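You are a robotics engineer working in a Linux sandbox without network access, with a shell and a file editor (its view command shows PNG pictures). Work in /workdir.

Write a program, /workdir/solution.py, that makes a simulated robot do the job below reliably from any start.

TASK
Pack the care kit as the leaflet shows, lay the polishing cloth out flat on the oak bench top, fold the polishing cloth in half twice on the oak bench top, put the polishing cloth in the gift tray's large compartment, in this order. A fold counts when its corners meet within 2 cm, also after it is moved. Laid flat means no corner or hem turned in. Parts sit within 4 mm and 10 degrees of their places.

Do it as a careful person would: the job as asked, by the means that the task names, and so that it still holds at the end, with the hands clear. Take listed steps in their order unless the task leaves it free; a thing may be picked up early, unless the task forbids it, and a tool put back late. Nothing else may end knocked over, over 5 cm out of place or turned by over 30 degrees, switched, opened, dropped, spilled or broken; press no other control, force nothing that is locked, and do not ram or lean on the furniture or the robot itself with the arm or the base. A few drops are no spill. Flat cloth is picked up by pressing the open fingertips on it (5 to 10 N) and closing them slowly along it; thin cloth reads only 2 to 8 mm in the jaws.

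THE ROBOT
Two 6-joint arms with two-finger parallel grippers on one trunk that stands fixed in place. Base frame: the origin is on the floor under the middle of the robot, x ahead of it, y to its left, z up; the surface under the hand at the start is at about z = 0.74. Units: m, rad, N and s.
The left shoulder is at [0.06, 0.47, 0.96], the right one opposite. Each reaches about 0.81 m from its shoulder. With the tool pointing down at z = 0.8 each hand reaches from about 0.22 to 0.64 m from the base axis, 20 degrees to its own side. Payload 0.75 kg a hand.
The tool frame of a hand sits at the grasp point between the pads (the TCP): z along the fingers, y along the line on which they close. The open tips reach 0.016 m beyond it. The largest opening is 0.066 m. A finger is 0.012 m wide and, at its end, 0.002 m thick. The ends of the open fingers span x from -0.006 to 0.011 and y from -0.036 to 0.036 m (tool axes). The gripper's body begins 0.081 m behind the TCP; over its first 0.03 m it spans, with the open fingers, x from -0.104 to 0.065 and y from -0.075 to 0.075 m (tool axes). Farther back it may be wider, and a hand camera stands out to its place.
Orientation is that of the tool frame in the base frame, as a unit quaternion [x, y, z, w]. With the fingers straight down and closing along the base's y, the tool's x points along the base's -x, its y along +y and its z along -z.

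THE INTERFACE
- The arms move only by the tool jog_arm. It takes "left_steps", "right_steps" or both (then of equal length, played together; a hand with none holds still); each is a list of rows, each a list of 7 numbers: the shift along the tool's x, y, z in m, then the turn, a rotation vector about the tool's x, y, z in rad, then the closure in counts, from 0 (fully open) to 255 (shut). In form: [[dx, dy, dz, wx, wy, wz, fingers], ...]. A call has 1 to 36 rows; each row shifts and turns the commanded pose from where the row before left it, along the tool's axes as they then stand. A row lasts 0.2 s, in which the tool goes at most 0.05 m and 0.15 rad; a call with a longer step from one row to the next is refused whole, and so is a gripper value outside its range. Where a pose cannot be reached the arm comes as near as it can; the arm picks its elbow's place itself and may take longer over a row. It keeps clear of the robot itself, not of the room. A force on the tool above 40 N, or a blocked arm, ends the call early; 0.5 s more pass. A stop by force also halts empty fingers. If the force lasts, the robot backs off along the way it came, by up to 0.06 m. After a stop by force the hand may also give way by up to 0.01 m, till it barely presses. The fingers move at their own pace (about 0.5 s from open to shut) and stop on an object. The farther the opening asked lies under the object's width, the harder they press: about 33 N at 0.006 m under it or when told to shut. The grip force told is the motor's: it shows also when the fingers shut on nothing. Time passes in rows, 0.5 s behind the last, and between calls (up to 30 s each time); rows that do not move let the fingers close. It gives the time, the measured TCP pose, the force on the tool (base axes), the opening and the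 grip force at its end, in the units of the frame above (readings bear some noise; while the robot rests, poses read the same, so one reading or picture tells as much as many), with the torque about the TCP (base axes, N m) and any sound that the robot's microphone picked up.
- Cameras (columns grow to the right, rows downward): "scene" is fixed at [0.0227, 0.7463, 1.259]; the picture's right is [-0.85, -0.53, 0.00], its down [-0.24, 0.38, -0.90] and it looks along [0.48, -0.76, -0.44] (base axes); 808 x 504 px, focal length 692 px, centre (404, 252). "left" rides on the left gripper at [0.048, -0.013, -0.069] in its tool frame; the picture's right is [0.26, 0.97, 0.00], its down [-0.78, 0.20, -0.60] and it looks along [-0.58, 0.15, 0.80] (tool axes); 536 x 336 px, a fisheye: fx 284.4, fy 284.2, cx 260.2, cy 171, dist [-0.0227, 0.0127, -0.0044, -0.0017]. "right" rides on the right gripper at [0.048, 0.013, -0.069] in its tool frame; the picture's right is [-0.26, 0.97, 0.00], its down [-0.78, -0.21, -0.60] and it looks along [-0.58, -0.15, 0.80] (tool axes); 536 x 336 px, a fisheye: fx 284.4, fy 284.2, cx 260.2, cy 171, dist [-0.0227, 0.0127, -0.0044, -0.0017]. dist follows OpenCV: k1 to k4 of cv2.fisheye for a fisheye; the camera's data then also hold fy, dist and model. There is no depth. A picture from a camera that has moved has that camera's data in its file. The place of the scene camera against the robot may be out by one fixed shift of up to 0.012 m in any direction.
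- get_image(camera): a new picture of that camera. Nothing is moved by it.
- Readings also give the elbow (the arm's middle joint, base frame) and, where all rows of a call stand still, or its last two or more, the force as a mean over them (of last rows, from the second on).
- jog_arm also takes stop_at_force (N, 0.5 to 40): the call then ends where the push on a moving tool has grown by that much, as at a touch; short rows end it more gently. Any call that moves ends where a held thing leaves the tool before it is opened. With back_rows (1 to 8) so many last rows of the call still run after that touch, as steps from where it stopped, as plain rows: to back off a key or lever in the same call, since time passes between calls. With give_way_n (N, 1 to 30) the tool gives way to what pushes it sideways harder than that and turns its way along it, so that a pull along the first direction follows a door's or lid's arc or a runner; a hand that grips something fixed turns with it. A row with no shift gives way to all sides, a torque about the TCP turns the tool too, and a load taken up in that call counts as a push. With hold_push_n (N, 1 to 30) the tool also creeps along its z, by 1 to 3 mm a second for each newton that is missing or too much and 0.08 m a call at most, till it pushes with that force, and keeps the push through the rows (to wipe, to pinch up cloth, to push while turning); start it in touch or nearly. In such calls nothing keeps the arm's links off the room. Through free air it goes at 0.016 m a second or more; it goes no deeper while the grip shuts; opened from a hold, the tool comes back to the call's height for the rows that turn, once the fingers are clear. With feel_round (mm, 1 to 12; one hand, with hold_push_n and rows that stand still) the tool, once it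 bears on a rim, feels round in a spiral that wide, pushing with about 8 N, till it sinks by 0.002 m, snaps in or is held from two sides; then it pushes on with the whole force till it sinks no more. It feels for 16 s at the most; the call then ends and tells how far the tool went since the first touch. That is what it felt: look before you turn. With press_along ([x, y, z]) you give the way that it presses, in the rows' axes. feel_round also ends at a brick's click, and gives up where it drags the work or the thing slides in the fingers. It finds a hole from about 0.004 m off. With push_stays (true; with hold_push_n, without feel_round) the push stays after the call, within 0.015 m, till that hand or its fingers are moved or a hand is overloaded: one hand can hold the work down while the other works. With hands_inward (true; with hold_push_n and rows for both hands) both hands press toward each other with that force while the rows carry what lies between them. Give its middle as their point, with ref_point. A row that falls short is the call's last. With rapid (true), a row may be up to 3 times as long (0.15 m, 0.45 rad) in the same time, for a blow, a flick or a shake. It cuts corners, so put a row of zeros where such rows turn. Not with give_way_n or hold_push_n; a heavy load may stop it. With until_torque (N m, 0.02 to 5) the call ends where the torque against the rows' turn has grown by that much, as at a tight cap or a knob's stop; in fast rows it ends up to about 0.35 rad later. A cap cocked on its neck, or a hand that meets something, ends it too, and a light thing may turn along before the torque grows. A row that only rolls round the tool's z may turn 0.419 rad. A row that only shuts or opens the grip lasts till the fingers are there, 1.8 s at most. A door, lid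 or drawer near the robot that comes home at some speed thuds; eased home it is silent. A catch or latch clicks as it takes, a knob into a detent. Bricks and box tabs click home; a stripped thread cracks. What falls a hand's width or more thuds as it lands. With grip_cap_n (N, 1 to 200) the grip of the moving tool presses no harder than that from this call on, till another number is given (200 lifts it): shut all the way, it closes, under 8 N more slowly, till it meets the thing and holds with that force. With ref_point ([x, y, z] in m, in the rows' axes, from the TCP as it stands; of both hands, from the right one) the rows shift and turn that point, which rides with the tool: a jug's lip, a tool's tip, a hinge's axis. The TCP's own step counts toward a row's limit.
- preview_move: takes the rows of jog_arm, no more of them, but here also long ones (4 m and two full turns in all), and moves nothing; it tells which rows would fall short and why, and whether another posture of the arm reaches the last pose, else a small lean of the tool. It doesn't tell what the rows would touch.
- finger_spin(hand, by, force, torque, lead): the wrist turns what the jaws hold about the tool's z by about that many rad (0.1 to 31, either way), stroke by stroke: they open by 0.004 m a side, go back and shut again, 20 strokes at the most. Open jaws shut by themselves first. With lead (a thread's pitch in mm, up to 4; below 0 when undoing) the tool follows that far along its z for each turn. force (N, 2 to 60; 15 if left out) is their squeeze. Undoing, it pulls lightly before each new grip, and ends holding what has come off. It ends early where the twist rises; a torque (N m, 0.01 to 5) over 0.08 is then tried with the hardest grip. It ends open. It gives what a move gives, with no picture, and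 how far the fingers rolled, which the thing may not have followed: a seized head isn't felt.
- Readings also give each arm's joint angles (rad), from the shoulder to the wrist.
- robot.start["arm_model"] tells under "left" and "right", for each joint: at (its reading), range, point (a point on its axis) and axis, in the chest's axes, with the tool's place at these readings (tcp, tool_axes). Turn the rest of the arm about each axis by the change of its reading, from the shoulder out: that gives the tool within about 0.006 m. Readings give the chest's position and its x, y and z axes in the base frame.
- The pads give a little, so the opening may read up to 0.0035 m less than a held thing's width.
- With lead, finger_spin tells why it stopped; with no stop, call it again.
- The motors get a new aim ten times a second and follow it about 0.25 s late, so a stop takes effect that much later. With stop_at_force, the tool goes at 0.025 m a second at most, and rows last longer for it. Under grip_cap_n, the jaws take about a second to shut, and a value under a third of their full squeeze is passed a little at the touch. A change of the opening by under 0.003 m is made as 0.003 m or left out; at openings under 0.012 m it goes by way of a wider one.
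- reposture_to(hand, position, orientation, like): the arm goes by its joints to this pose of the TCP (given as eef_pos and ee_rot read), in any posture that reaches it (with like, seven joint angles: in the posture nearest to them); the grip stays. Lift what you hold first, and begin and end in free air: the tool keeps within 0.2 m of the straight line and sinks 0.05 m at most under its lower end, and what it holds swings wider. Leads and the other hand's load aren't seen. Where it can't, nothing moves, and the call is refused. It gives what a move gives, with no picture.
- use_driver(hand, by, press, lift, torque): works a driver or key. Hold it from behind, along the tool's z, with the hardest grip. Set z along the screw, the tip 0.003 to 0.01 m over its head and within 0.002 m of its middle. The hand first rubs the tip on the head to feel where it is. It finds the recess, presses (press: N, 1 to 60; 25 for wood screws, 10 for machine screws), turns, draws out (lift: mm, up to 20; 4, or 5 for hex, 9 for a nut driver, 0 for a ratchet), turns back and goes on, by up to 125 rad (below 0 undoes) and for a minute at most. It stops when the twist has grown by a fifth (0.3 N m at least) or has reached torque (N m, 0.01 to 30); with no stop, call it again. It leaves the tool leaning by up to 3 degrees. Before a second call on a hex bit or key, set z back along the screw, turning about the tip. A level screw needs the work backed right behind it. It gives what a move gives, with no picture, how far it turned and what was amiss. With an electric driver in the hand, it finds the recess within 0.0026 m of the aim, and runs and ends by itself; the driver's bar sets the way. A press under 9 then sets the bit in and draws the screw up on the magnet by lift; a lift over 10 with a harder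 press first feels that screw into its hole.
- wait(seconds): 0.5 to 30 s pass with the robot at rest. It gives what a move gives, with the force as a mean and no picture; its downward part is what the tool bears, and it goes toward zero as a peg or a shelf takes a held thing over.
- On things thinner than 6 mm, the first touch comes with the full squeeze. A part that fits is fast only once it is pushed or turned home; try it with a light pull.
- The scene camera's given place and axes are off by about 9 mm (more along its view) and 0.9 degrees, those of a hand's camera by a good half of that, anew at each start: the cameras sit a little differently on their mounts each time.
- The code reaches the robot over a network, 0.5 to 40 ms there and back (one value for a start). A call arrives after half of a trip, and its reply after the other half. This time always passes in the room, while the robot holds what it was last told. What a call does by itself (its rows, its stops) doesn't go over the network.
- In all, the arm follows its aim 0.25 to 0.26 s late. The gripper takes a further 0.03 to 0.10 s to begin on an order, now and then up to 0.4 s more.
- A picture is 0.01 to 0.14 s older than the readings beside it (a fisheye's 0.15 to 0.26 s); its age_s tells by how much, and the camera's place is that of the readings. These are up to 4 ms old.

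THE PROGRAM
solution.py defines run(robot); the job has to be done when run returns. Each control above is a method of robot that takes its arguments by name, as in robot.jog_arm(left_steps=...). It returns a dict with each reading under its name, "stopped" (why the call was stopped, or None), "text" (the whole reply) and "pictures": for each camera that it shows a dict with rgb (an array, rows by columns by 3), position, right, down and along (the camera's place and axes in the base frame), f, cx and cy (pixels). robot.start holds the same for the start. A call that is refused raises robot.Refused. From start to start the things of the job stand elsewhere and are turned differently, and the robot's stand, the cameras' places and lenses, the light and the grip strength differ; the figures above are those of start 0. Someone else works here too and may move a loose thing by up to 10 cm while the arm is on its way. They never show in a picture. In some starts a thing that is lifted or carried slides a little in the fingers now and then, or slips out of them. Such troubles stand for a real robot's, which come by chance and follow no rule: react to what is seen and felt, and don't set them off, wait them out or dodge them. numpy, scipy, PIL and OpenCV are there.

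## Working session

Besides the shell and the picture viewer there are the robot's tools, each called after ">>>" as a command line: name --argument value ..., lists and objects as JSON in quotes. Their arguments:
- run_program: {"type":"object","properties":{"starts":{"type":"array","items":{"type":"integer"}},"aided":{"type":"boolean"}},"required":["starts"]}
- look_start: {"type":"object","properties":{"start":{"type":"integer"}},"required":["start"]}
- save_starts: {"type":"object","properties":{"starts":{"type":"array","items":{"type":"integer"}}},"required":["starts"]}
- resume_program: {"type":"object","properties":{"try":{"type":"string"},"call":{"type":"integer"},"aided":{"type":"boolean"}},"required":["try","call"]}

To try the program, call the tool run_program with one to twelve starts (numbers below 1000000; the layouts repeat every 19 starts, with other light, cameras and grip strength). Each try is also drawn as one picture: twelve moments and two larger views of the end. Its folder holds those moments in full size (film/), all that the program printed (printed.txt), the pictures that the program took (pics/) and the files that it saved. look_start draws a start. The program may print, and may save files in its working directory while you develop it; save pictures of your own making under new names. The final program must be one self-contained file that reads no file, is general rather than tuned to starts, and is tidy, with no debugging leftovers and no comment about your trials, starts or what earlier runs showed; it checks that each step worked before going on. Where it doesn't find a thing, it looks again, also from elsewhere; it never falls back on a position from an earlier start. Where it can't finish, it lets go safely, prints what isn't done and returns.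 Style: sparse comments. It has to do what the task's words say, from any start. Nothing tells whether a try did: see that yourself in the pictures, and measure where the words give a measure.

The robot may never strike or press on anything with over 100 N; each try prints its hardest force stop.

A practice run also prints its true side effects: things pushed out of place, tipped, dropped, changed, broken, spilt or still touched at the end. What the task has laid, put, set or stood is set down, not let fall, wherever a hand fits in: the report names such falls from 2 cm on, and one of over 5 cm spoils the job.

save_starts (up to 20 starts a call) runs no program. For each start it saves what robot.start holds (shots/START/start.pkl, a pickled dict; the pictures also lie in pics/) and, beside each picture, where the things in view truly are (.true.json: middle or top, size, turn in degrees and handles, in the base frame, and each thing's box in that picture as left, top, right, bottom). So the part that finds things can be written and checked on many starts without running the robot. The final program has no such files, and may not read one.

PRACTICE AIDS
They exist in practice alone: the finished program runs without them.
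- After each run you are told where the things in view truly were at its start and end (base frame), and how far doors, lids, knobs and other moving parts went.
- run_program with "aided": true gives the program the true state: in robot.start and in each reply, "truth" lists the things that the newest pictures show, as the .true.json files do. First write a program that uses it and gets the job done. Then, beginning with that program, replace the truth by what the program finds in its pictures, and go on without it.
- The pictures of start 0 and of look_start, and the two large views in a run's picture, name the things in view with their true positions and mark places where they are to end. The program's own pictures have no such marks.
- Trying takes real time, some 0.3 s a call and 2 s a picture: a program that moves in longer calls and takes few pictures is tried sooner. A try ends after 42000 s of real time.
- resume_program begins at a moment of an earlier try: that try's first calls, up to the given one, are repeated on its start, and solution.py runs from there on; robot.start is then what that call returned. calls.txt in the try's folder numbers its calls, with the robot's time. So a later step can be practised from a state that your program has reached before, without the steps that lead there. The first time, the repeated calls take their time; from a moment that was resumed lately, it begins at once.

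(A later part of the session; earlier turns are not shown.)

```bash
cd /workdir; ls -R runs | head -40; cut -c1-400 runs/002_start0/printed.txt | grep -v '^left_\|^right_\|^chest'; cat runs/002_start0/calls.txt | cut -c1-300
```

```text
runs:
002_start0

runs/002_start0:
calls.txt
film
film.png
pics
printed.txt
solution.py

runs/002_start0/film:
00_0s.png
01_0s.png
02_0s.png
03_7s.png
04_7s.png
05_7s.png
06_7s.png
07_7s.png
08_7s.png
09_9s.png
10_9s.png
11_9s.png

runs/002_start0/pics:
000_left.json
000_left.png
000_right.json
000_right.png
000_scene.json
000_scene.png
002_left.json
002_left.png
007_right.json
007_right.png
/workdir/runs/002_start0 3.13.15 (main, Aug  5 2026, 12:25:43) [GCC 15.3.0] 2
['Refused', 'start']
dict_keys(['stopped', 'text', 'clock', 'left_eef_pos', 'left_ee_rot', 'left_ft_force', 'left_ft_torque', 'left_width', 'left_grasp_force', 'left_joint angles', 'left_elbow', 'right_eef_pos', 'right_ee_rot', 'right_ft_force', 'right_ft_torque', 'right_width', 'right_grasp_force', 'right_joint angles', 'right_elbow', 'chest position', 'chest axes', 'truth', 'pictures', 'arm_model'])
[{'name': 'silver dip jar', 'centre': [0.445, 0.251, 0.772], 'size': [0.044, 0.044, 0.048], 'yaw': 136.0, 'tilt': 0, 'foot_top_z': [0.748, 0.796]}, {'name': 'gem wash bottle', 'centre': [0.594, 0.18, 0.755], 'size': [0.03, 0.03, 0.076], 'yaw': -173.0, 'tilt': 90, 'foot_top_z': [0.738, 0.772]}, {'name': 'rouge stick', 'centre': [0.316, 0.266, 0.78], 'size': [0.02, 0.02, 0.064], 'yaw': 77.0, 'tilt':
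0.9042537212371826 dict_keys(['stopped', 'text', 'clock', 'left_eef_pos', 'left_ee_rot', 'left_ft_force', 'left_ft_torque', 'left_width', 'left_grasp_force', 'left_joint angles', 'left_elbow', 'right_eef_pos', 'right_ee_rot', 'right_ft_force', 'right_ft_torque', 'right_width', 'right_grasp_force', 'right_joint angles', 'right_elbow', "left joints allow a turn about the tool's z of", 'chest positio
left joints allow a turn about the tool's z of: [3.665, -2.443]
0.5570878982543945 dict_keys(['stopped', 'text', 'taken', 'truth', 'pictures']) taken ['left']
0.0900576114654541 dict_keys(['stopped', 'text', 'left hand would fall short', 'truth', 'pictures']) left hand would fall short: row 1 (row 1: the arm is stretched; short by 0.34 m and 0.0 rad; no clear posture reaches the last pose from here)
2.4441750049591064 dict_keys(['stopped', 'text', 'clock', 'left_eef_pos', 'left_ee_rot', 'left_ft_force', 'left_mean force', 'left_ft_torque', 'left_width', 'left_grasp_force', 'left_joint angles', 'left_elbow', 'right_eef_pos', 'right_ee_rot', 'right_ft_force', 'right_mean force', 'right_ft_torque', 'right_width', 'right_grasp_force', 'right_joint angles', 'right_elbow', 'chest position', 'chest 
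0.9902582168579102 dict_keys(['stopped', 'text', 'clock', 'left_eef_pos', 'left_ee_rot', 'left_ft_force', 'left_ft_torque', 'left_width', 'left_grasp_force', 'left_joint angles', 'left_elbow', 'right_eef_pos', 'right_ee_rot', 'right_ft_force', 'right_ft_torque', 'right_width', 'right_grasp_force', 'right_joint angles', 'right_elbow', 'chest position', 'chest axes', 'truth', 'pictures']) clock: 8.7
[{'name': 'silver dip jar', 'centre': [0.445, 0.251, 0.772], 'size': [0.044, 0.044, 0.048], 'yaw': 136.0, 'tilt': 0, 'foot_top_z': [0.748, 0.796]}, {'name': 'gem wash bottle', 'centre': [0.594, 0.18, 0.755], 'size': [0.03, 0.03, 0.076], 'yaw': -173.0, 'tilt': 90, 'foot_top_z': [0.738, 0.772]}, {'name': 'rouge stick', 'centre': [0.316, 0.266, 0.78], 'size': [0.02, 0.02, 0.064], 'yaw': 77.0, 'tilt':
1 1.5 s jog_arm
2 1.6 s get_image
3 1.6 s preview_move
4 7.1 s wait
5 8.7 s reposture_to
6 8.7 s get_image
```

View /workdir/runs/002_start0/film.png

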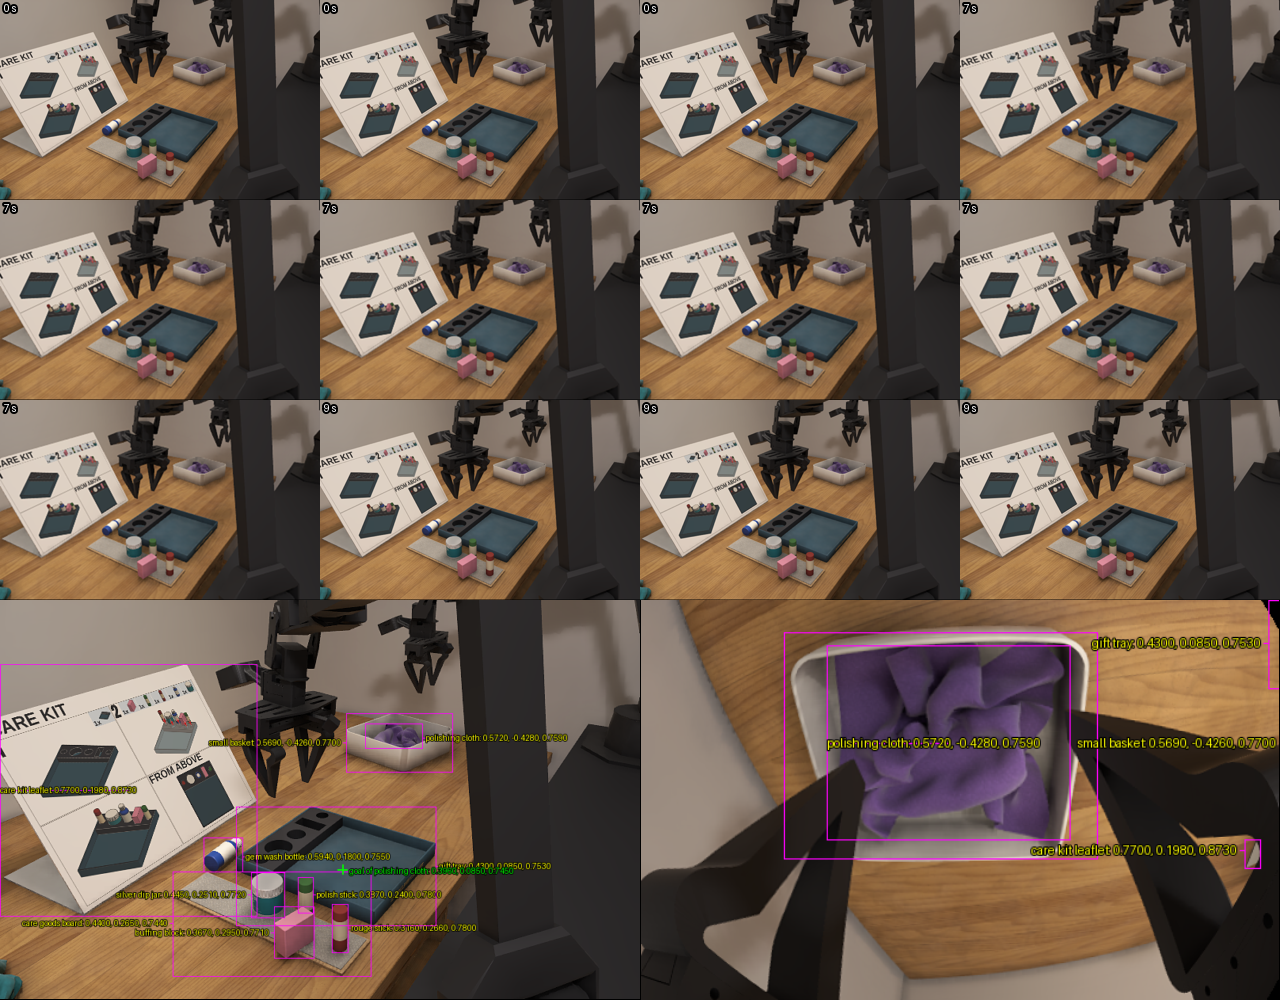

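```bash
cd /workdir; cat > solution.py <<'E'
import os,time,sys
import numpy as np
from scipy.spatial.transform import Rotation as Ro
def run(robot):
    f=open('log.txt','w')
    def show(tag,r,s='left'):
        R=Ro.from_quat(r[s+'_ee_rot'])*Ro.from_quat([0,1,0,0]).inv()
        print(tag,r['clock'],r[s+'_eef_pos'],np.round(R.as_rotvec(degrees=True),2),r[s+'_ft_force'],r[s+'_width'],r['stopped'],list(r['pictures']),file=f)
    show('start',robot.start)
    for i in range(2): show('zero',robot.jog_arm(left_steps=[[0]*7]))
    for i in range(6): show('dn2',robot.jog_arm(left_steps=[[0,0,.002,0,0,0,0]]))
    for i in range(8): show('up2',robot.jog_arm(left_steps=[[0,0,-.002,0,0,0,0]]))
    for i in range(5): show('y2',robot.jog_arm(left_steps=[[0,.002,0,0,0,0,0]]))
    for i in range(5): show('-y2',robot.jog_arm(left_steps=[[0,-.002,0,0,0,0,0]]))
    for i in range(2):
        show('dn50',robot.jog_arm(left_steps=[[0,0,.01,0,0,0,0]]*5))
        show('up50',robot.jog_arm(left_steps=[[0,0,-.01,0,0,0,0]]*5))
    show('wait',robot.wait(seconds=2))
    for i in range(2):
        show('x+100',robot.jog_arm(left_steps=[[-.02,0,0,0,0,0,0]]*5))
        show('x-100',robot.jog_arm(left_steps=[[.02,0,0,0,0,0,0]]*5))
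    show('repo',robot.reposture_to(hand='left',position=[0.42,0.42,0.85],orientation=[0,1,0,0]))
    show('zero',robot.jog_arm(left_steps=[[0]*7]))
    show('dn50',robot.jog_arm(left_steps=[[0,0,.01,0,0,0,0]]*5))
    r=robot.jog_arm(left_steps=[[0,0,.004,0,0,0,0]]*20,stop_at_force=8)
    show('touch',r); print(r['text'],file=f)
    show('zero',robot.jog_arm(left_steps=[[0]*7]*3))
    for i in range(6): show('dn3',robot.jog_arm(left_steps=[[0,0,.003,0,0,0,0]]))
    show('up50',robot.jog_arm(left_steps=[[0,0,-.01,0,0,0,0]]*5))
    r=robot.jog_arm(left_steps=[[0]*7]*20,hold_push_n=6)
    show('hold',r); print(r['text'],file=f)
    show('zero',robot.jog_arm(left_steps=[[0]*7]*3))
    show('up50',robot.jog_arm(left_steps=[[0,0,-.01,0,0,0,0]]*5))
    for g in (50,100,150,200,230,255,0):
        show('g%d'%g,robot.jog_arm(left_steps=[[0]*6+[g]]))
        robot.get_image(camera='left')
E
```

```text
(no output)
```

>>> run_program --starts '[0]' --aided true

```text
start 0: the program ran to its end; ended at 61 s after 64 calls; force stops 1, the hardest at 40 N; side effects: none; picture: runs/003_start0/film.png
truly, at the start (base frame, m): silver dip jar middle [0.445, 0.251, 0.772], turned 136.0 degrees; gem wash bottle middle [0.594, 0.18, 0.755], turned -173.0 degrees; rouge stick middle [0.316, 0.266, 0.78], turned 77.0 degrees; polish stick middle [0.387, 0.24, 0.78], turned 2.0 degrees; buffing block middle [0.367, 0.295, 0.771], turned 167.0 degrees; polishing cloth middle [0.572, -0.428, 0.759], its own corners [[0.676, -0.353, 0.781], [0.496, -0.334, 0.745], [0.464, -0.491, 0.745], [0.646, -0.5, 0.747]], 40% lying open; oak bench top top [0.645, 0.085, 0.74], turned -90.0 degrees; gift tray's large compartment top [0.396, 0.085, 0.745], turned -90.0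 degrees; care goods board middle [0.44, 0.265, 0.744], turned -90.0 degrees; gift tray middle [0.43, 0.085, 0.753], turned -90.0 degrees; care kit leaflet middle [0.77, 0.198, 0.873], turned -87.0 degrees
truly, at the end (base frame, m): silver dip jar middle [0.445, 0.251, 0.772], turned 136.0 degrees; gem wash bottle middle [0.594, 0.18, 0.755], turned -173.0 degrees; rouge stick middle [0.316, 0.266, 0.78], turned 77.0 degrees; polish stick middle [0.387, 0.24, 0.78], turned 2.0 degrees; buffing block middle [0.367, 0.295, 0.771], turned 167.0 degrees; polishing cloth middle [0.572, -0.428, 0.759], its own corners [[0.676, -0.353, 0.781], [0.496, -0.334, 0.745], [0.464, -0.491, 0.745], [0.646, -0.5, 0.747]], 40% lying open; oak bench top top [0.645, 0.085, 0.74], turned -90.0 degrees; gift tray's large compartment top [0.396, 0.085, 0.745], turned -90.0 degrees; care goods board middle [0.44, 0.265, 0.744], turned -90.0 degrees; teal t-shirt middle [0.627, 0.63, 0.766], its own corners (two of the hem, then the upper outer ends) [[0.604, 0.685, 0.746], [0.651, 0.66, 0.742], [0.593, 0.621, 0.741], [0.773, 0.632, 0.747]], the middle of its top edge [0.665, 0.591, 0.742], 20% lying open; gift tray middle [0.43, 0.085, 0.753], turned -90.0 degrees; care kit leaflet middle [0.77, 0.198, 0.873], turned -87.0 degrees
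```

```bash
cd /workdir; d=$(ls -d runs/* | tail -1); grep -v '^right_\|^chest' $d/log.txt; ls $d/pics | wc -l
```

```text
start 0.0 [0.4211, 0.2257, 0.9929] [0.34 0.46 0.  ] [0.1, 1.0, 0.0] 0.066 None ['scene', 'right', 'left']
zero 0.7 [0.4211, 0.2257, 0.9929] [0.34 0.46 0.  ] [-6.6, 4.1, -4.3] 0.066 None []
zero 1.5 [0.4211, 0.2257, 0.9929] [0.34 0.46 0.  ] [-6.2, 3.4, -4.2] 0.066 None []
dn2 2.2 [0.4211, 0.2257, 0.9929] [0.34 0.46 0.  ] [-0.9, 1.2, -1.3] 0.066 None []
dn2 2.9 [0.4214, 0.2255, 0.9929] [0.34 0.46 0.  ] [4.0, -3.6, 4.0] 0.066 None []
dn2 3.6 [0.4212, 0.2256, 0.9907] [0.34 0.46 0.  ] [6.0, -3.2, 4.3] 0.066 None []
dn2 4.3 [0.4217, 0.2252, 0.9902] [0.34 0.34 0.  ] [3.7, -3.0, 4.8] 0.066 None []
dn2 5.1 [0.4214, 0.2256, 0.9885] [ 0.34  0.34 -0.11] [4.7, -3.0, 5.0] 0.066 None []
dn2 5.8 [0.4219, 0.2252, 0.9876] [ 0.23  0.11 -0.11] [1.9, -2.1, 4.7] 0.066 None []
up2 6.5 [0.4219, 0.2252, 0.9875] [ 0.23  0.11 -0.11] [1.8, -1.5, 2.7] 0.066 None []
up2 7.2 [0.4216, 0.2254, 0.9875] [ 0.23  0.23 -0.11] [-8.6, 6.2, -3.2] 0.066 None []
up2 8.0 [0.421, 0.2261, 0.9887] [0.46 0.46 0.  ] [-11.3, 7.0, -5.0] 0.066 None []
up2 8.7 [0.4208, 0.2261, 0.9895] [0.46 0.57 0.  ] [-9.5, 7.0, -6.0] 0.066 None []
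up2 9.4 [0.421, 0.2259, 0.9918] [0.46 0.57 0.  ] [-10.1, 5.9, -5.7] 0.066 None []
up2 10.1 [0.4213, 0.2257, 0.9937] [0.46 0.57 0.  ] [-9.3, 5.5, -5.6] 0.066 None []
up2 10.8 [0.4208, 0.2261, 0.9942] [ 0.46  0.57 -0.11] [-9.2, 5.2, -5.7] 0.066 None []
up2 11.6 [0.4209, 0.2261, 0.9954] [ 0.46  0.69 -0.11] [-8.8, 5.8, -6.5] 0.066 None []
y2 12.3 [0.4212, 0.2265, 0.9954] [ 0.46  0.69 -0.11] [1.6, -1.9, 1.5] 0.066 None []
y2 13.0 [0.4218, 0.2279, 0.9951] [0.57 0.69 0.  ] [8.2, -6.9, 3.0] 0.066 None []
y2 13.7 [0.4214, 0.2302, 0.9929] [0.8  1.15 0.  ] [9.6, -7.7, 4.0] 0.066 None []
y2 14.4 [0.4216, 0.2321, 0.9917] [0.92 1.26 0.  ] [11.3, -7.6, 2.0] 0.066 None []
y2 15.2 [0.4215, 0.2336, 0.99] [1.03 1.37 0.  ] [11.0, -9.3, 2.9] 0.066 None []
-y2 15.9 [0.4214, 0.2336, 0.9899] [1.03 1.37 0.  ] [7.7, -4.3, 0.3] 0.066 None []
-y2 16.6 [0.4214, 0.2336, 0.9899] [1.03 1.37 0.  ] [-0.2, 1.6, -3.1] 0.066 None []
-y2 17.3 [0.4203, 0.2315, 0.9902] [1.03 1.26 0.  ] [-4.1, 3.4, -5.4] 0.066 None []
-y2 18.0 [0.4201, 0.2298, 0.9913] [0.92 1.15 0.  ] [-4.6, 3.7, -5.6] 0.066 None []
-y2 18.8 [0.4202, 0.2276, 0.9933] [0.69 0.92 0.  ] [-7.3, 6.4, -5.8] 0.066 None []
dn50 20.3 [0.4205, 0.2267, 0.955] [ 0.   -0.11 -0.11] [2.2, -0.8, 5.2] 0.066 None []
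up50 21.8 [0.4191, 0.228, 0.9855] [1.26 1.95 0.  ] [0.3, -0.5, -7.2] 0.066 None []
dn50 23.3 [0.4224, 0.2254, 0.9556] [ 0.   -0.11 -0.11] [1.9, -0.4, 5.3] 0.066 None []
up50 24.9 [0.4214, 0.226, 0.9862] [1.15 1.6  0.  ] [-1.8, 1.4, -6.4] 0.066 None []
wait 27.4 [0.4212, 0.2261, 0.9869] [1.15 1.6  0.  ] [-1.5, 2.1, -6.0] 0.066 None []
x+100 28.9 [0.5198, 0.2265, 0.9999] [0.23 0.34 0.  ] [-19.2, 10.6, -7.0] 0.066 None []
x-100 30.4 [0.4242, 0.2249, 0.9868] [1.26 1.72 0.  ] [14.3, -9.5, 2.5] 0.066 None []
x+100 31.9 [0.5195, 0.2244, 1.0004] [0.34 0.34 0.  ] [-18.8, 9.7, -7.0] 0.066 None []
x-100 33.4 [0.425, 0.2256, 0.9873] [1.15 1.72 0.  ] [14.8, -8.3, 3.1] 0.066 None []
repo 34.9 [0.4155, 0.4199, 0.8376] [0.34 2.06 0.  ] [13.4, -2.7, -4.6] 0.066 None []
zero 35.6 [0.4153, 0.4202, 0.8373] [0.23 1.95 0.11] [13.1, -2.6, -4.4] 0.066 None []
dn50 37.1 [0.4196, 0.4201, 0.7991] [0.   0.34 0.  ] [1.4, 1.2, 5.5] 0.066 None []
touch 40.3 [0.4196, 0.4205, 0.7571] [ 0.    0.23 -0.46] [-1.6, 0.5, 5.0] 0.066 stopped in row 13 (left hand): the force on the tool changed by as much as was asked; the commanded pose now lies on the row's line, as far along as the tool got []
clock: 40.3
left_eef_pos: [0.4196, 0.4205, 0.7571]
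left_ee_rot: [0.004, 1.0, 0.0, -0.002]
left_ft_force: [-1.6, 0.5, 5.0]
left_ft_torque: [-0.49, -0.19, -0.06]
left_width: 0.066
left_grasp_force: 0.0
left_joint angles: [0.136, 0.469, 0.0, 2.051, 0.0, 0.627, 0.129]
left_elbow: [0.247, 0.444, 1.201]
left joints allow a turn about the tool's z of: [3.142, -2.793]
stopped in row 13 (left hand): the force on the tool changed by as much as was asked; the commanded pose now lies on the row's line, as far along as the tool got
zero 41.4 [0.4196, 0.4205, 0.7571] [ 0.    0.23 -0.34] [-1.9, 0.8, 4.5] 0.066 None []
dn3 42.1 [0.4196, 0.4205, 0.7571] [ 0.    0.23 -0.34] [-1.5, 0.6, 8.0] 0.066 None []
dn3 42.8 [0.4197, 0.4205, 0.7571] [ 0.    0.23 -0.46] [-1.2, -0.9, 10.9] 0.066 None []
dn3 43.6 [0.4203, 0.4205, 0.7569] [ 0.    0.   -0.92] [-4.8, -0.9, 16.5] 0.066 None []
dn3 44.3 [0.4206, 0.4203, 0.7568] [ 0.   -0.11 -1.26] [-12.7, 1.5, 26.3] 0.0657 None []
dn3 45.0 [0.4208, 0.4202, 0.7567] [ 0.   -0.23 -1.49] [-15.8, 2.2, 30.8] 0.0657 None []
dn3 46.0 [0.4209, 0.42, 0.7573] [ 0.11 -0.23 -2.06] [-2.3, 0.2, 6.3] 0.066 stopped in row 1 (left hand): the force on the tool passed its limit at 40 N (the readings are from after the stop); the commanded pose is now the measured one []
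up50 47.5 [0.4144, 0.4214, 0.7977] [ 0.23  1.03 -1.83] [-0.4, -0.1, -10.0] 0.066 None []
hold 52.1 [0.4239, 0.4194, 0.7629] [-0.11 -1.03 -1.83] [1.9, -1.9, 6.0] 0.066 None []
clock: 52.1
left_eef_pos: [0.4239, 0.4194, 0.7629]
left_ee_rot: [0.016, 1.0, -0.001, 0.009]
left_ft_force: [1.9, -1.9, 6.0]
left_mean force: [0.47, -0.51, 3.02]
left_ft_torque: [0.05, 0.37, -0.05]
left_width: 0.066
left_grasp_force: 0.1
left_joint angles: [0.138, 0.454, 0.0, 2.051, -0.002, 0.62, 0.106]
left_elbow: [0.2431, 0.444, 1.2041]
left joints allow a turn about the tool's z of: [3.142, -2.967]
stops so far: 1, the hardest at 40 N
zero 53.2 [0.4239, 0.4194, 0.7629] [-0.11 -1.03 -1.83] [2.0, -1.4, 6.3] 0.066 None []
up50 54.7 [0.4168, 0.4209, 0.797] [ 0.23  1.15 -1.83] [-1.4, -1.2, -8.5] 0.066 None []
g50 55.6 [0.4168, 0.4211, 0.7974] [ 0.34  1.15 -1.95] [-1.1, -0.1, -8.7] 0.053 None []
g100 56.6 [0.4169, 0.4215, 0.7976] [ 0.34  1.15 -1.95] [-0.6, 1.1, -9.3] 0.04 None []
g150 57.5 [0.4176, 0.4214, 0.7979] [ 0.34  1.03 -1.83] [1.9, -0.3, -7.5] 0.027 None []
g200 58.4 [0.4172, 0.4211, 0.7982] [ 0.34  1.15 -1.95] [-2.0, -0.6, -9.0] 0.014 None []
g230 59.2 [0.4173, 0.4213, 0.7982] [ 0.34  1.15 -1.83] [3.0, -0.4, -7.4] 0.006 None []
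g255 59.9 [0.4179, 0.4208, 0.7994] [ 0.11  0.92 -1.95] [8.2, -1.8, -6.1] 0.0 None []
g0 61.0 [0.4177, 0.4211, 0.7994] [ 0.11  1.03 -1.95] [6.4, -0.5, -5.8] 0.066 None []
20
```

```bash
cd /workdir; cat > mont.py <<'E'
import sys,cv2,numpy as np
def montage(ims,out,cols=3,scale=1.0,labels=None):
    ims=[cv2.imread(i) if isinstance(i,str) else i.copy() for i in ims]
    h,w=ims[0].shape[:2]; w=int(w*scale); h=int(h*scale)
    ims=[cv2.resize(i,(w,h),interpolation=cv2.INTER_AREA if i.shape[1]>w else cv2.INTER_CUBIC) for i in ims]
    if labels:
        for i,l in zip(ims,labels): cv2.putText(i,str(l),(3,14),0,0.5,(0,255,255),1)
    while len(ims)%cols: ims.append(np.zeros_like(ims[0]))
    cv2.imwrite(out,np.vstack([np.hstack(ims[i:i+cols]) for i in range(0,len(ims),cols)]))
if __name__=='__main__':
    fs=sys.argv[3:]
    montage(fs,'tmp/m.png',int(sys.argv[1]),float(sys.argv[2]),[f.split('/')[-1][:-4] for f in fs])
E
python3 mont.py 3 1 $(ls runs/003_start0/pics/0[5-9]*_left.png | sed -n '1p;3,7p')
```

```text
(no output)
```

View /workdir/tmp/m.png

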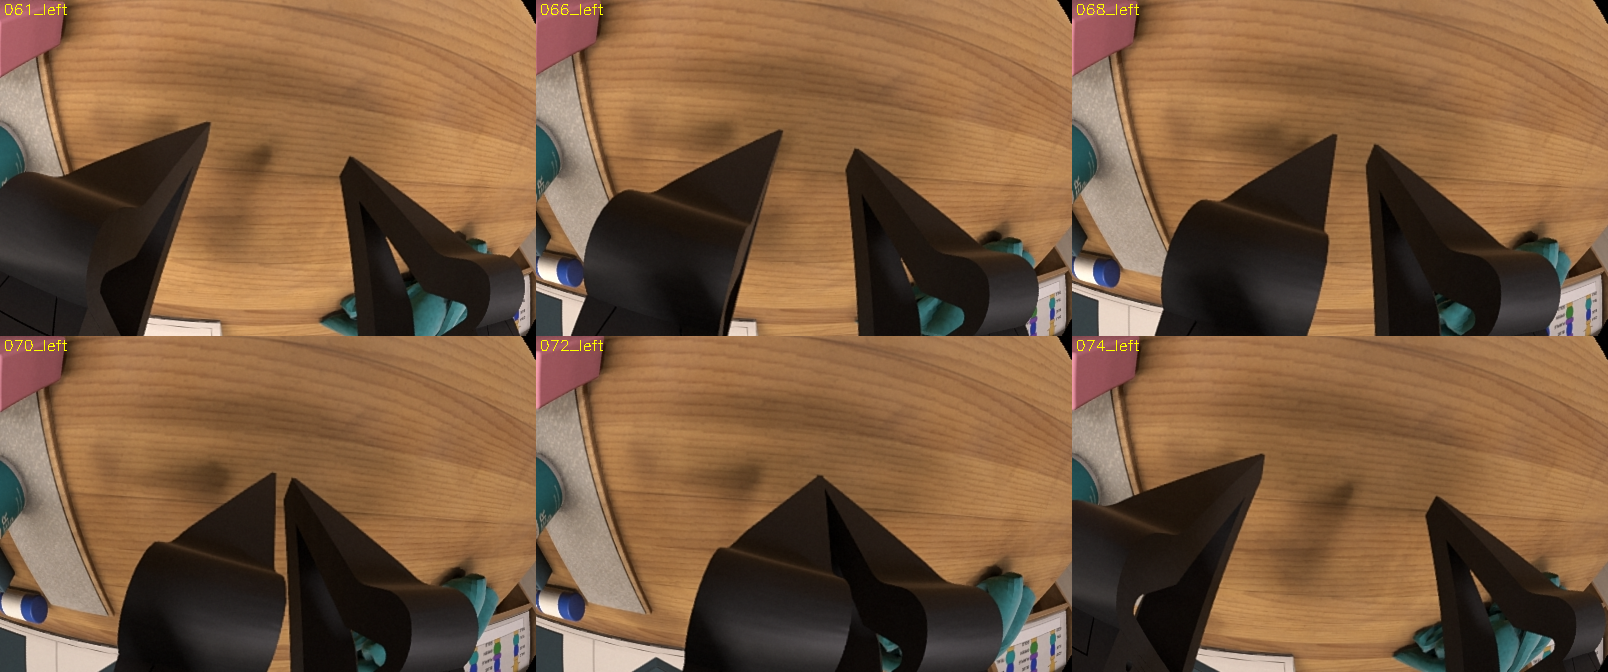

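```bash
cd /workdir; mkdir -p src dev; cat > src/a_geom.py <<'E'
"""Pack the care kit, then spread the polishing cloth, fold it twice and put it in the tray."""
import itertools
import math

import cv2
import numpy as np
from scipy import ndimage
from scipy.optimize import least_squares
from scipy.spatial.transform import Rotation

UP = np.array([0.0, 0.0, 1.0])
BENCH_Z = 0.74
OPEN = 0.066
TIP = 0.016


def unit(v):
    v = np.asarray(v, float)
    return v / np.maximum(np.linalg.norm(v, axis=-1, keepdims=True), 1e-12)


def norm(v):
    return float(np.linalg.norm(v))


def wrap(a):
    return (a + math.pi) % (2 * math.pi) - math.pi


def rot(v):
    return cv2.Rodrigues(np.asarray(v, float))[0]


def rotvec(R):
    return Rotation.from_matrix(R).as_rotvec()


def rx(a):
    c, s = math.cos(a), math.sin(a)
    return np.array([[1, 0, 0], [0, c, -s], [0, s, c]])


def ry(a):
    c, s = math.cos(a), math.sin(a)
    return np.array([[c, 0, s], [0, 1, 0], [-s, 0, c]])


def rz(a):
    c, s = math.cos(a), math.sin(a)
    return np.array([[c, -s, 0], [s, c, 0], [0, 0, 1]])


def heading(a):
    return np.array([math.cos(a), math.sin(a), 0.0])


def bearing(v):
    return math.atan2(v[1], v[0])


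def at(xy, z):
    return np.array([xy[0], xy[1], z], float)


def angle(a, b):
    return math.acos(float(np.clip(unit(a) @ unit(b), -1, 1)))


def swing(a, b):
    """The smallest rotation that takes direction a to direction b."""
    return rot(unit(np.cross(a, b)) * angle(a, b))


def downward(yaw, lean=0.0, toward=None):
    """Fingers down, camera looking along yaw, the fingers leant to point toward a bearing."""
    toward = yaw if toward is None else toward
    return rot(np.cross(heading(toward), UP) * lean) @ rz(yaw) @ np.diag([-1.0, 1.0, -1.0])


class Chain:
    """Kinematics of one arm: waist, shoulder, elbow, forearm roll, wrist pitch, wrist roll."""
    TOOL = np.array([[0.0, 0, 1], [0, 1, 0], [-1, 0, 0]])
    USED = [0, 1, 3, 4, 5, 6]

    def __init__(self, model, chest):
        pts = np.array(model["point"])
        s = math.copysign(1.0, model["axis"][0][2])
        self.sign = np.array([s, 1, 1, s, 1, s])
        self.limits = np.array(model["range"])[self.USED]
        self.shoulder = pts[1] + chest
        self.upper, self.fore = norm(pts[3] - pts[1]), norm(pts[5] - pts[3])
        self.hand = norm(np.array(model["tcp"]) - pts[5])
        self.crook = angle(pts[3] - pts[1], UP) - model["at"][1]

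    def joints(self, reading):
        return np.array(reading)[self.USED] * self.sign

    def links(self, q):
        """Points on the joints' axes, the axes, and the tool's pose."""
        waist = rz(q[0])
        elbow = self.shoulder + self.upper * (waist @ ry(q[1] + self.crook))[:, 2]
        fore = waist @ ry(q[1] + q[2] - math.pi / 2) @ rx(q[3])
        wrist = elbow + self.fore * fore[:, 0]
        R = fore @ ry(q[4]) @ rx(q[5]) @ self.TOOL
        points = np.array([self.shoulder, self.shoulder, elbow, wrist, wrist, wrist])
        axes = np.array([UP, waist[:, 1], waist[:, 1], fore[:, 0], fore[:, 1], R[:, 2]])
        return points, axes, wrist + self.hand * R[:, 2], R

    def pose(self, q):
        return self.links(q)[2:]

    def jacobian(self, q):
        points, axes, p, _ = self.links(q)
        return np.vstack([np.cross(axes, p - points).T, axes.T])

    def solve(self, p, R, near=None, slack=0.0):
        """Joint angles for a tool pose, or None where it is out of reach."""
        w = p - self.hand * R[:, 2] - self.shoulder
        d, a, b = norm(w), self.upper, self.fore
        if not 0.12 < d < a + b - 0.003 - slack:
            return None
        q0 = bearing(w)
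        first = math.atan2(math.hypot(w[0], w[1]), w[2]) - math.acos((a * a + d * d - b * b) / (2 * a * d))
        second = first + math.pi - math.acos((a * a + b * b - d * d) / (2 * a * b))
        q1 = first - self.crook
        M = (rz(q0) @ ry(second - math.pi / 2)).T @ R @ self.TOOL.T
        pitch = math.acos(max(-1.0, min(1.0, M[0, 0])))
        roll, spin = math.atan2(M[1, 0], -M[2, 0]), math.atan2(M[0, 1], M[0, 2])
        options = [np.array([q0, q1, second - q1, roll, pitch, spin]),
                   np.array([q0, q1, second - q1, wrap(roll + math.pi), -pitch, wrap(spin + math.pi)])]
        q = min(options, key=lambda o: abs(o[3] - (0.0 if near is None else near[3])))
        margin = 0.02 + 5 * slack
        inside = np.all(q > self.limits[:, 0] + margin) and np.all(q < self.limits[:, 1] - margin)
        return q if inside else None
E
cat > dev/rec.py <<'E'
import pickle,time,cv2,numpy as np
class Rec:
    """dev proxy: logs every call"""
    def __init__(s,robot):
        s.r=robot; s.start=robot.start; s.Refused=robot.Refused; s.n=0; s.tag=''
        s.f=open('log.pkl','wb'); s.dump('start',{},robot.start); s.truth=robot.start.get('truth'); s.t0=time.time()
    def dump(s,name,kw,r):
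        r=dict(r); r['pictures']={c:{**p,'rgb':cv2.imencode('.png',np.asarray(p['rgb']),[cv2.IMWRITE_PNG_COMPRESSION,1])[1]} for c,p in r.get('pictures',{}).items()}
        pickle.dump((s.n,name,kw,r,s.tag),s.f); s.f.flush()
    def __getattr__(s,name):
        fn=getattr(s.r,name)
        def call(**kw):
            s.n+=1
            r=fn(**kw)
            if r.get('truth'): s.truth=r['truth']
            s.dump(name,kw,r); return r
        return call
def load(d):
    out=[]
    with open(d+'/log.pkl','rb') as f:
        while True:
            try: x=pickle.load(f)
            except Exception: break
            for p in x[3]['pictures'].values(): p['rgb']=cv2.imdecode(p['rgb'],1)
            out.append(x)
    return out
E
cat > solution.py <<'E'
import sys; sys.path[:0]=['/workdir/src','/workdir/dev']
from a_geom import *
from rec import Rec
def run(robot):
    robot=Rec(robot)
    st=robot.start
    ch={s:Chain(st['arm_model'][s],np.array(st['chest position'])) for s in('left','right')}
    cmd={s:(np.array(st[s+'_eef_pos']),Rotation.from_quat(st[s+'_ee_rot']).as_matrix()) for s in ch}
    def go(s,p,R,g=0):
        p0,R0=cmd[s]
        q0=ch[s].solve(p0,R0); q1=ch[s].solve(p,R)
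        n=max(2,int(np.ceil(max(norm(p-p0)/0.03,norm(q1-q0)/0.10,norm(rotvec(R0.T@R))/0.11))))
        rows=[]
        for i in range(1,n+1):
            p1,R1=ch[s].pose(q0+(q1-q0)*i/n)
            rows.append([*map(float,R0.T@(p1-p0)),*map(float,rotvec(R0.T@R1)),g]); p0,R0=p1,R1
        rows+=[[0]*6+[g]]*2
        cmd[s]=(p0,R0)
        for i in range(0,len(rows),36):
            robot.tag=(s,q1) if i+36>=len(rows) else ''
            robot.jog_arm(**{s+'_steps':rows[i:i+36]})
    tray=[t for t in st['truth'] if t['name']=='gift tray'][0]
    c=np.array(tray['centre'])
    rng=np.random.default_rng(0)
    go('right',np.array([.35,-.4,1.0]),downward(0))
    for s,sg in(('left',1),('right',-1)):
        k=0
        while k<22:
            yaw=rng.uniform(-1.5,1.0)*sg; lean=rng.uniform(0,0.7); tw=rng.uniform(-2,0.5)*sg
            if k<3: lean=0;yaw=0
            R=downward(yaw,lean,tw)
            look=R@np.array([-0.50,0.12*sg,0.85]); 
            look=R@unit([-0.4,0.1*sg,0.9])
            h=rng.uniform(0.16,0.3)
            if look[2]>-0.6: continue
            cam=c+[0.04,0,0]+rng.normal(0,.02,3)*[1,1,0]+look*h/look[2]
            p=cam-R@np.array([0.048,-0.013*sg,-0.069])
            q=ch[s].solve(p,R,slack=0.01)
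            if q is None or p[0]>0.54 or p[0]<0.28 or p[2]<0.85 or q[4]<0.25 or abs(q[3])>1.3: continue
            go(s,p,R,0 if k%2 else 255); robot.get_image(camera=s); k+=1
        go(s,np.array([.35,.45*sg,1.0]),downward(0))
E
```

```text
(no output)
```

>>> run_program --starts '[9,3]' --aided true

```text
start 9: the program ran to its end; ended at 250 s after 91 calls; force stops 0; side effects: none; picture: runs/004_start9/film.png
truly, at the start (base frame, m): silver dip jar middle [0.3, 0.265, 0.772], turned 167.0 degrees; gem wash bottle middle [0.578, 0.233, 0.786], turned 119.0 degrees; rouge stick middle [0.497, 0.294, 0.78], turned 12.0 degrees; polish stick middle [0.57, 0.353, 0.75], turned 1.0 degrees; buffing block middle [0.378, 0.333, 0.751], turned -90.0 degrees; polishing cloth middle [0.506, -0.325, 0.759], its own corners [[0.587, -0.226, 0.781], [0.408, -0.253, 0.745], [0.416, -0.413, 0.745], [0.595, -0.376, 0.747]], 40% lying open; oak bench top top [0.645, 0.085, 0.74], turned -90.0 degrees; gift tray's large compartment top [0.395, 0.085, 0.745], turned -90.0 degrees; gift tray middle [0.43, 0.085, 0.753], turned -90.0 degrees; care goods board middle [0.44, 0.265, 0.744], turned -90.0 degrees; small basket middle [0.502, -0.324, 0.77], turned -87.0 degrees; care kit leaflet middle [0.78, 0.054, 0.873], turned -105.0 degrees
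truly, at the end (base frame, m): silver dip jar middle [0.3, 0.265, 0.772], turned 167.0 degrees; gem wash bottle middle [0.578, 0.233, 0.786], turned 119.0 degrees; rouge stick middle [0.497, 0.294, 0.78], turned 12.0 degrees; polish stick middle [0.57, 0.353, 0.75], turned 1.0 degrees; buffing block middle [0.378, 0.333, 0.751], turned -90.0 degrees; polishing cloth middle [0.506, -0.325, 0.759], its own corners [[0.587, -0.226, 0.781], [0.408, -0.253, 0.745], [0.416, -0.413, 0.745], [0.595, -0.376, 0.747]], 40% lying open; oak bench top top [0.645, 0.085, 0.74], turned -90.0 degrees; gift tray's large compartment top [0.395, 0.085, 0.745], turned -90.0 degrees; small basket middle [0.502, -0.324, 0.77], turned -87.0 degrees; care goods board middle [0.44, 0.265, 0.744], turned -90.0 degrees; teal t-shirt middle [0.627, 0.631, 0.766], its own corners (two of the hem, then the upper outer ends) [[0.604, 0.686, 0.746], [0.65, 0.66, 0.742], [0.593, 0.621, 0.741], [0.773, 0.632, 0.747]], the middle of its top edge [0.665, 0.591, 0.742], 20% lying open

start 3: the program ran to its end; ended at 252 s after 91 calls; force stops 0; side effects: none; picture: runs/004_start3/film.png
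truly, at the start (base frame, m): silver dip jar middle [0.446, 0.293, 0.772], turned 47.0 degrees; gem wash bottle middle [0.625, 0.213, 0.778], turned 59.0 degrees; rouge stick middle [0.556, 0.27, 0.78], turned -42.0 degrees; polish stick middle [0.342, 0.206, 0.77], turned -174.0 degrees; buffing block middle [0.355, 0.333, 0.751], turned 110.0 degrees; polishing cloth middle [0.482, -0.459, 0.759], its own corners [[0.591, -0.393, 0.781], [0.413, -0.36, 0.745], [0.369, -0.514, 0.745], [0.55, -0.537, 0.747]], 40% lying open; oak bench top top [0.645, 0.085, 0.74], turned -90.0 degrees; gift tray's large compartment top [0.396, 0.085, 0.745], turned -90.0 degrees; gift tray middle [0.43, 0.085, 0.753], turned -90.0 degrees; small basket middle [0.479, -0.457, 0.77], turned -106.0 degrees; teal t-shirt middle [0.627, 0.63, 0.766], its own corners (two of the hem, then the upper outer ends) [[0.604, 0.685, 0.746], [0.651, 0.66, 0.742], [0.593, 0.621, 0.741], [0.773, 0.632, 0.747]], the middle of its top edge [0.665, 0.591, 0.742], 20% lying open
truly, at the end (base frame, m): silver dip jar middle [0.446, 0.293, 0.772], turned 47.0 degrees; gem wash bottle middle [0.625, 0.213, 0.778], turned 59.0 degrees; rouge stick middle [0.556, 0.27, 0.78], turned -42.0 degrees; polish stick middle [0.342, 0.206, 0.77], turned -174.0 degrees; buffing block middle [0.355, 0.333, 0.751], turned 110.0 degrees; polishing cloth middle [0.482, -0.459, 0.759], its own corners [[0.591, -0.393, 0.781], [0.413, -0.36, 0.745], [0.369, -0.514, 0.745], [0.55, -0.537, 0.747]], 40% lying open; oak bench top top [0.645, 0.085, 0.74], turned -90.0 degrees; gift tray's large compartment top [0.396, 0.085, 0.745], turned -90.0 degrees; small basket middle [0.479, -0.457, 0.77], turned -106.0 degrees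; care goods board middle [0.44, 0.265, 0.744], turned -90.0 degrees; teal t-shirt middle [0.627, 0.63, 0.766], its own corners (two of the hem, then the upper outer ends) [[0.604, 0.685, 0.746], [0.651, 0.66, 0.742], [0.593, 0.621, 0.741], [0.773, 0.632, 0.747]], the middle of its top edge [0.665, 0.591, 0.742], 20% lying open
```

```bash
cd /workdir; ls runs; d=$(ls -d runs/*start9 | tail -1); python3 mont.py 4 0.75 $(ls $d/pics/*_left.png | sed -n '2,9p') $(ls $d/pics/*_right.png | sed -n '2,5p'); ls -l --time-style=full-iso runs/*/log.pkl runs/*/solution.py
```

```text
002_start0
003_start0
004_start3
004_start9
-rw-r--r-- 1 agent agent      925 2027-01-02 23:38:40.452916972 +0000 runs/002_start0/solution.py
-rw-r--r-- 1 agent agent     2070 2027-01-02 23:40:57.459356577 +0000 runs/003_start0/solution.py
-rw-r--r-- 1 agent agent 12971073 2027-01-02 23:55:36.422731424 +0000 runs/004_start3/log.pkl
-rw-r--r-- 1 agent agent     1910 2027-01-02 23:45:15.940760974 +0000 runs/004_start3/solution.py
-rw-r--r-- 1 agent agent 12693339 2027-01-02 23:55:38.472061256 +0000 runs/004_start9/log.pkl
-rw-r--r-- 1 agent agent     1910 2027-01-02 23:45:15.323248164 +0000 runs/004_start9/solution.py
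```

View /workdir/tmp/m.png

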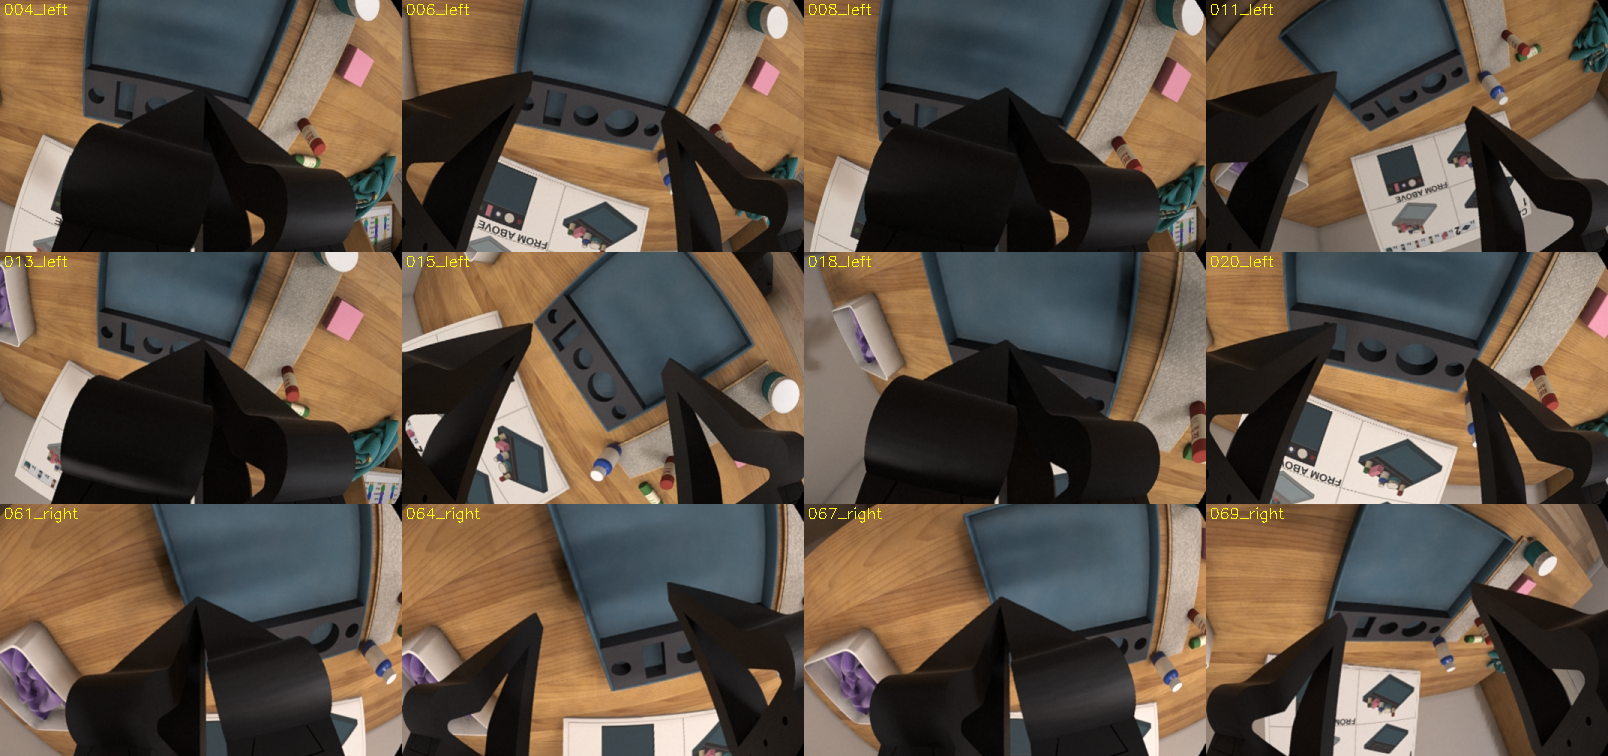

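```bash
cd /workdir; awk '{if($2-p>6)print; p=$2}' runs/004_start9/calls.txt; ls -l --time-style=+%T runs/004_start9/pics/*.png | awk '{print $6,$7}' | sed -n '1,50p' | awk 'NR%5==0' ; cat > dev/lag.py <<'E'
import sys; sys.path[:0]=['/workdir/src','/workdir/dev']
from a_geom import *
from rec import load
np.set_printoptions(precision=4,suppress=True,linewidth=160)
for d in ['runs/004_start9','runs/004_start3']:
    L=load(d); st=L[0][3]
    for s in('left','right'):
        ch=Chain(st['arm_model'][s],np.array(st['chest position']))
        prev=ch.joints(st[s+'_joint angles']); D=[];E=[];Q=[];F=[]
        for n,name,kw,r,tag in L:
            if name=='jog_arm' and tag and tag[0]==s:
                q=ch.joints(r[s+'_joint angles']); D.append(q-prev); E.append(q-tag[1]); Q.append(q); prev=q
                F.append(ch.pose(q)[0]-r[s+'_eef_pos'])
        D,E,Q=map(np.array,(D,E,Q))
        print(d,s,ch.upper,ch.fore,ch.hand,ch.crook,'fkerr',np.abs(F).max(0))
        for j in range(6):
            m=np.abs(D[:,j])>0.004
            A=np.c_[np.ones(m.sum()),-np.sign(D[m,j])]; x=np.linalg.lstsq(A,E[m,j],rcond=None)[0]
            print('  ',j,x,np.std(A@x-E[m,j]).round(4))
E
python3 dev/lag.py
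```

```text
24 43.2 s jog_arm
32 59.4 s jog_arm
46 86.5 s jog_arm
47 121.6 s jog_arm
49 153.0 s jog_arm
51 184.5 s jog_arm
00:00:00 runs/004_start9/pics/006_left.png
00:00:00 runs/004_start9/pics/018_left.png
00:00:00 runs/004_start9/pics/031_left.png
00:00:00 runs/004_start9/pics/043_left.png
00:00:00 runs/004_start9/pics/056_left.png
00:00:00 runs/004_start9/pics/071_right.png
00:00:00 runs/004_start9/pics/083_right.png
00:00:00 runs/004_start9/pics/094_right.png
00:00:00 runs/004_start9/pics/105_right.png
runs/004_start9 left 0.3058554887524499 0.3000104998162564 0.19971887742524488 0.19602367721443503 fkerr [0.0005 0.0006 0.0008]
   0 [0.0003 0.0014] 0.0024
   1 [0.005  0.0168] 0.0057
   2 [0.0013 0.0067] 0.0043
   3 [-0.0022  0.001 ] 0.004
   4 [0.0031 0.0035] 0.0036
   5 [0.0018 0.0019] 0.0036
runs/004_start9 right 0.3058582351351684 0.299972082034312 0.1997228830154422 0.19619339142291398 fkerr [0.0006 0.0004 0.0006]
   0 [-0.001   0.0007] 0.0031
   1 [0.0103 0.0173] 0.0076
   2 [-0.0025  0.001 ] 0.0087
   3 [-0.0015  0.0002] 0.0058
   4 [0.0039 0.0038] 0.0056
   5 [0.0001 0.0022] 0.0056
runs/004_start3 left 0.30587404270385543 0.3000044499669964 0.1997237341930097 0.1959176037925433 fkerr [0.0006 0.0006 0.0007]
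   0 [-0.004   0.0022] 0.0026
   1 [0.0199 0.0175] 0.0081
   2 [0.0052 0.0089] 0.004
   3 [0.0186 0.0029] 0.0041
   4 [0.0016 0.0034] 0.0038
   5 [-0.0085  0.0053] 0.0051
runs/004_start3 right 0.30587299651979744 0.2999787492473425 0.19971594828656025 0.19595722029964707 fkerr [0.0008 0.0007 0.0011]
   0 [0.     0.0019] 0.0025
   1 [0.0109 0.0189] 0.0079
   2 [-0.0025  0.0021] 0.0085
   3 [-0.0066 -0.0005] 0.0056
   4 [0.0041 0.0015] 0.0053
   5 [0.0001 0.0032] 0.0057
```

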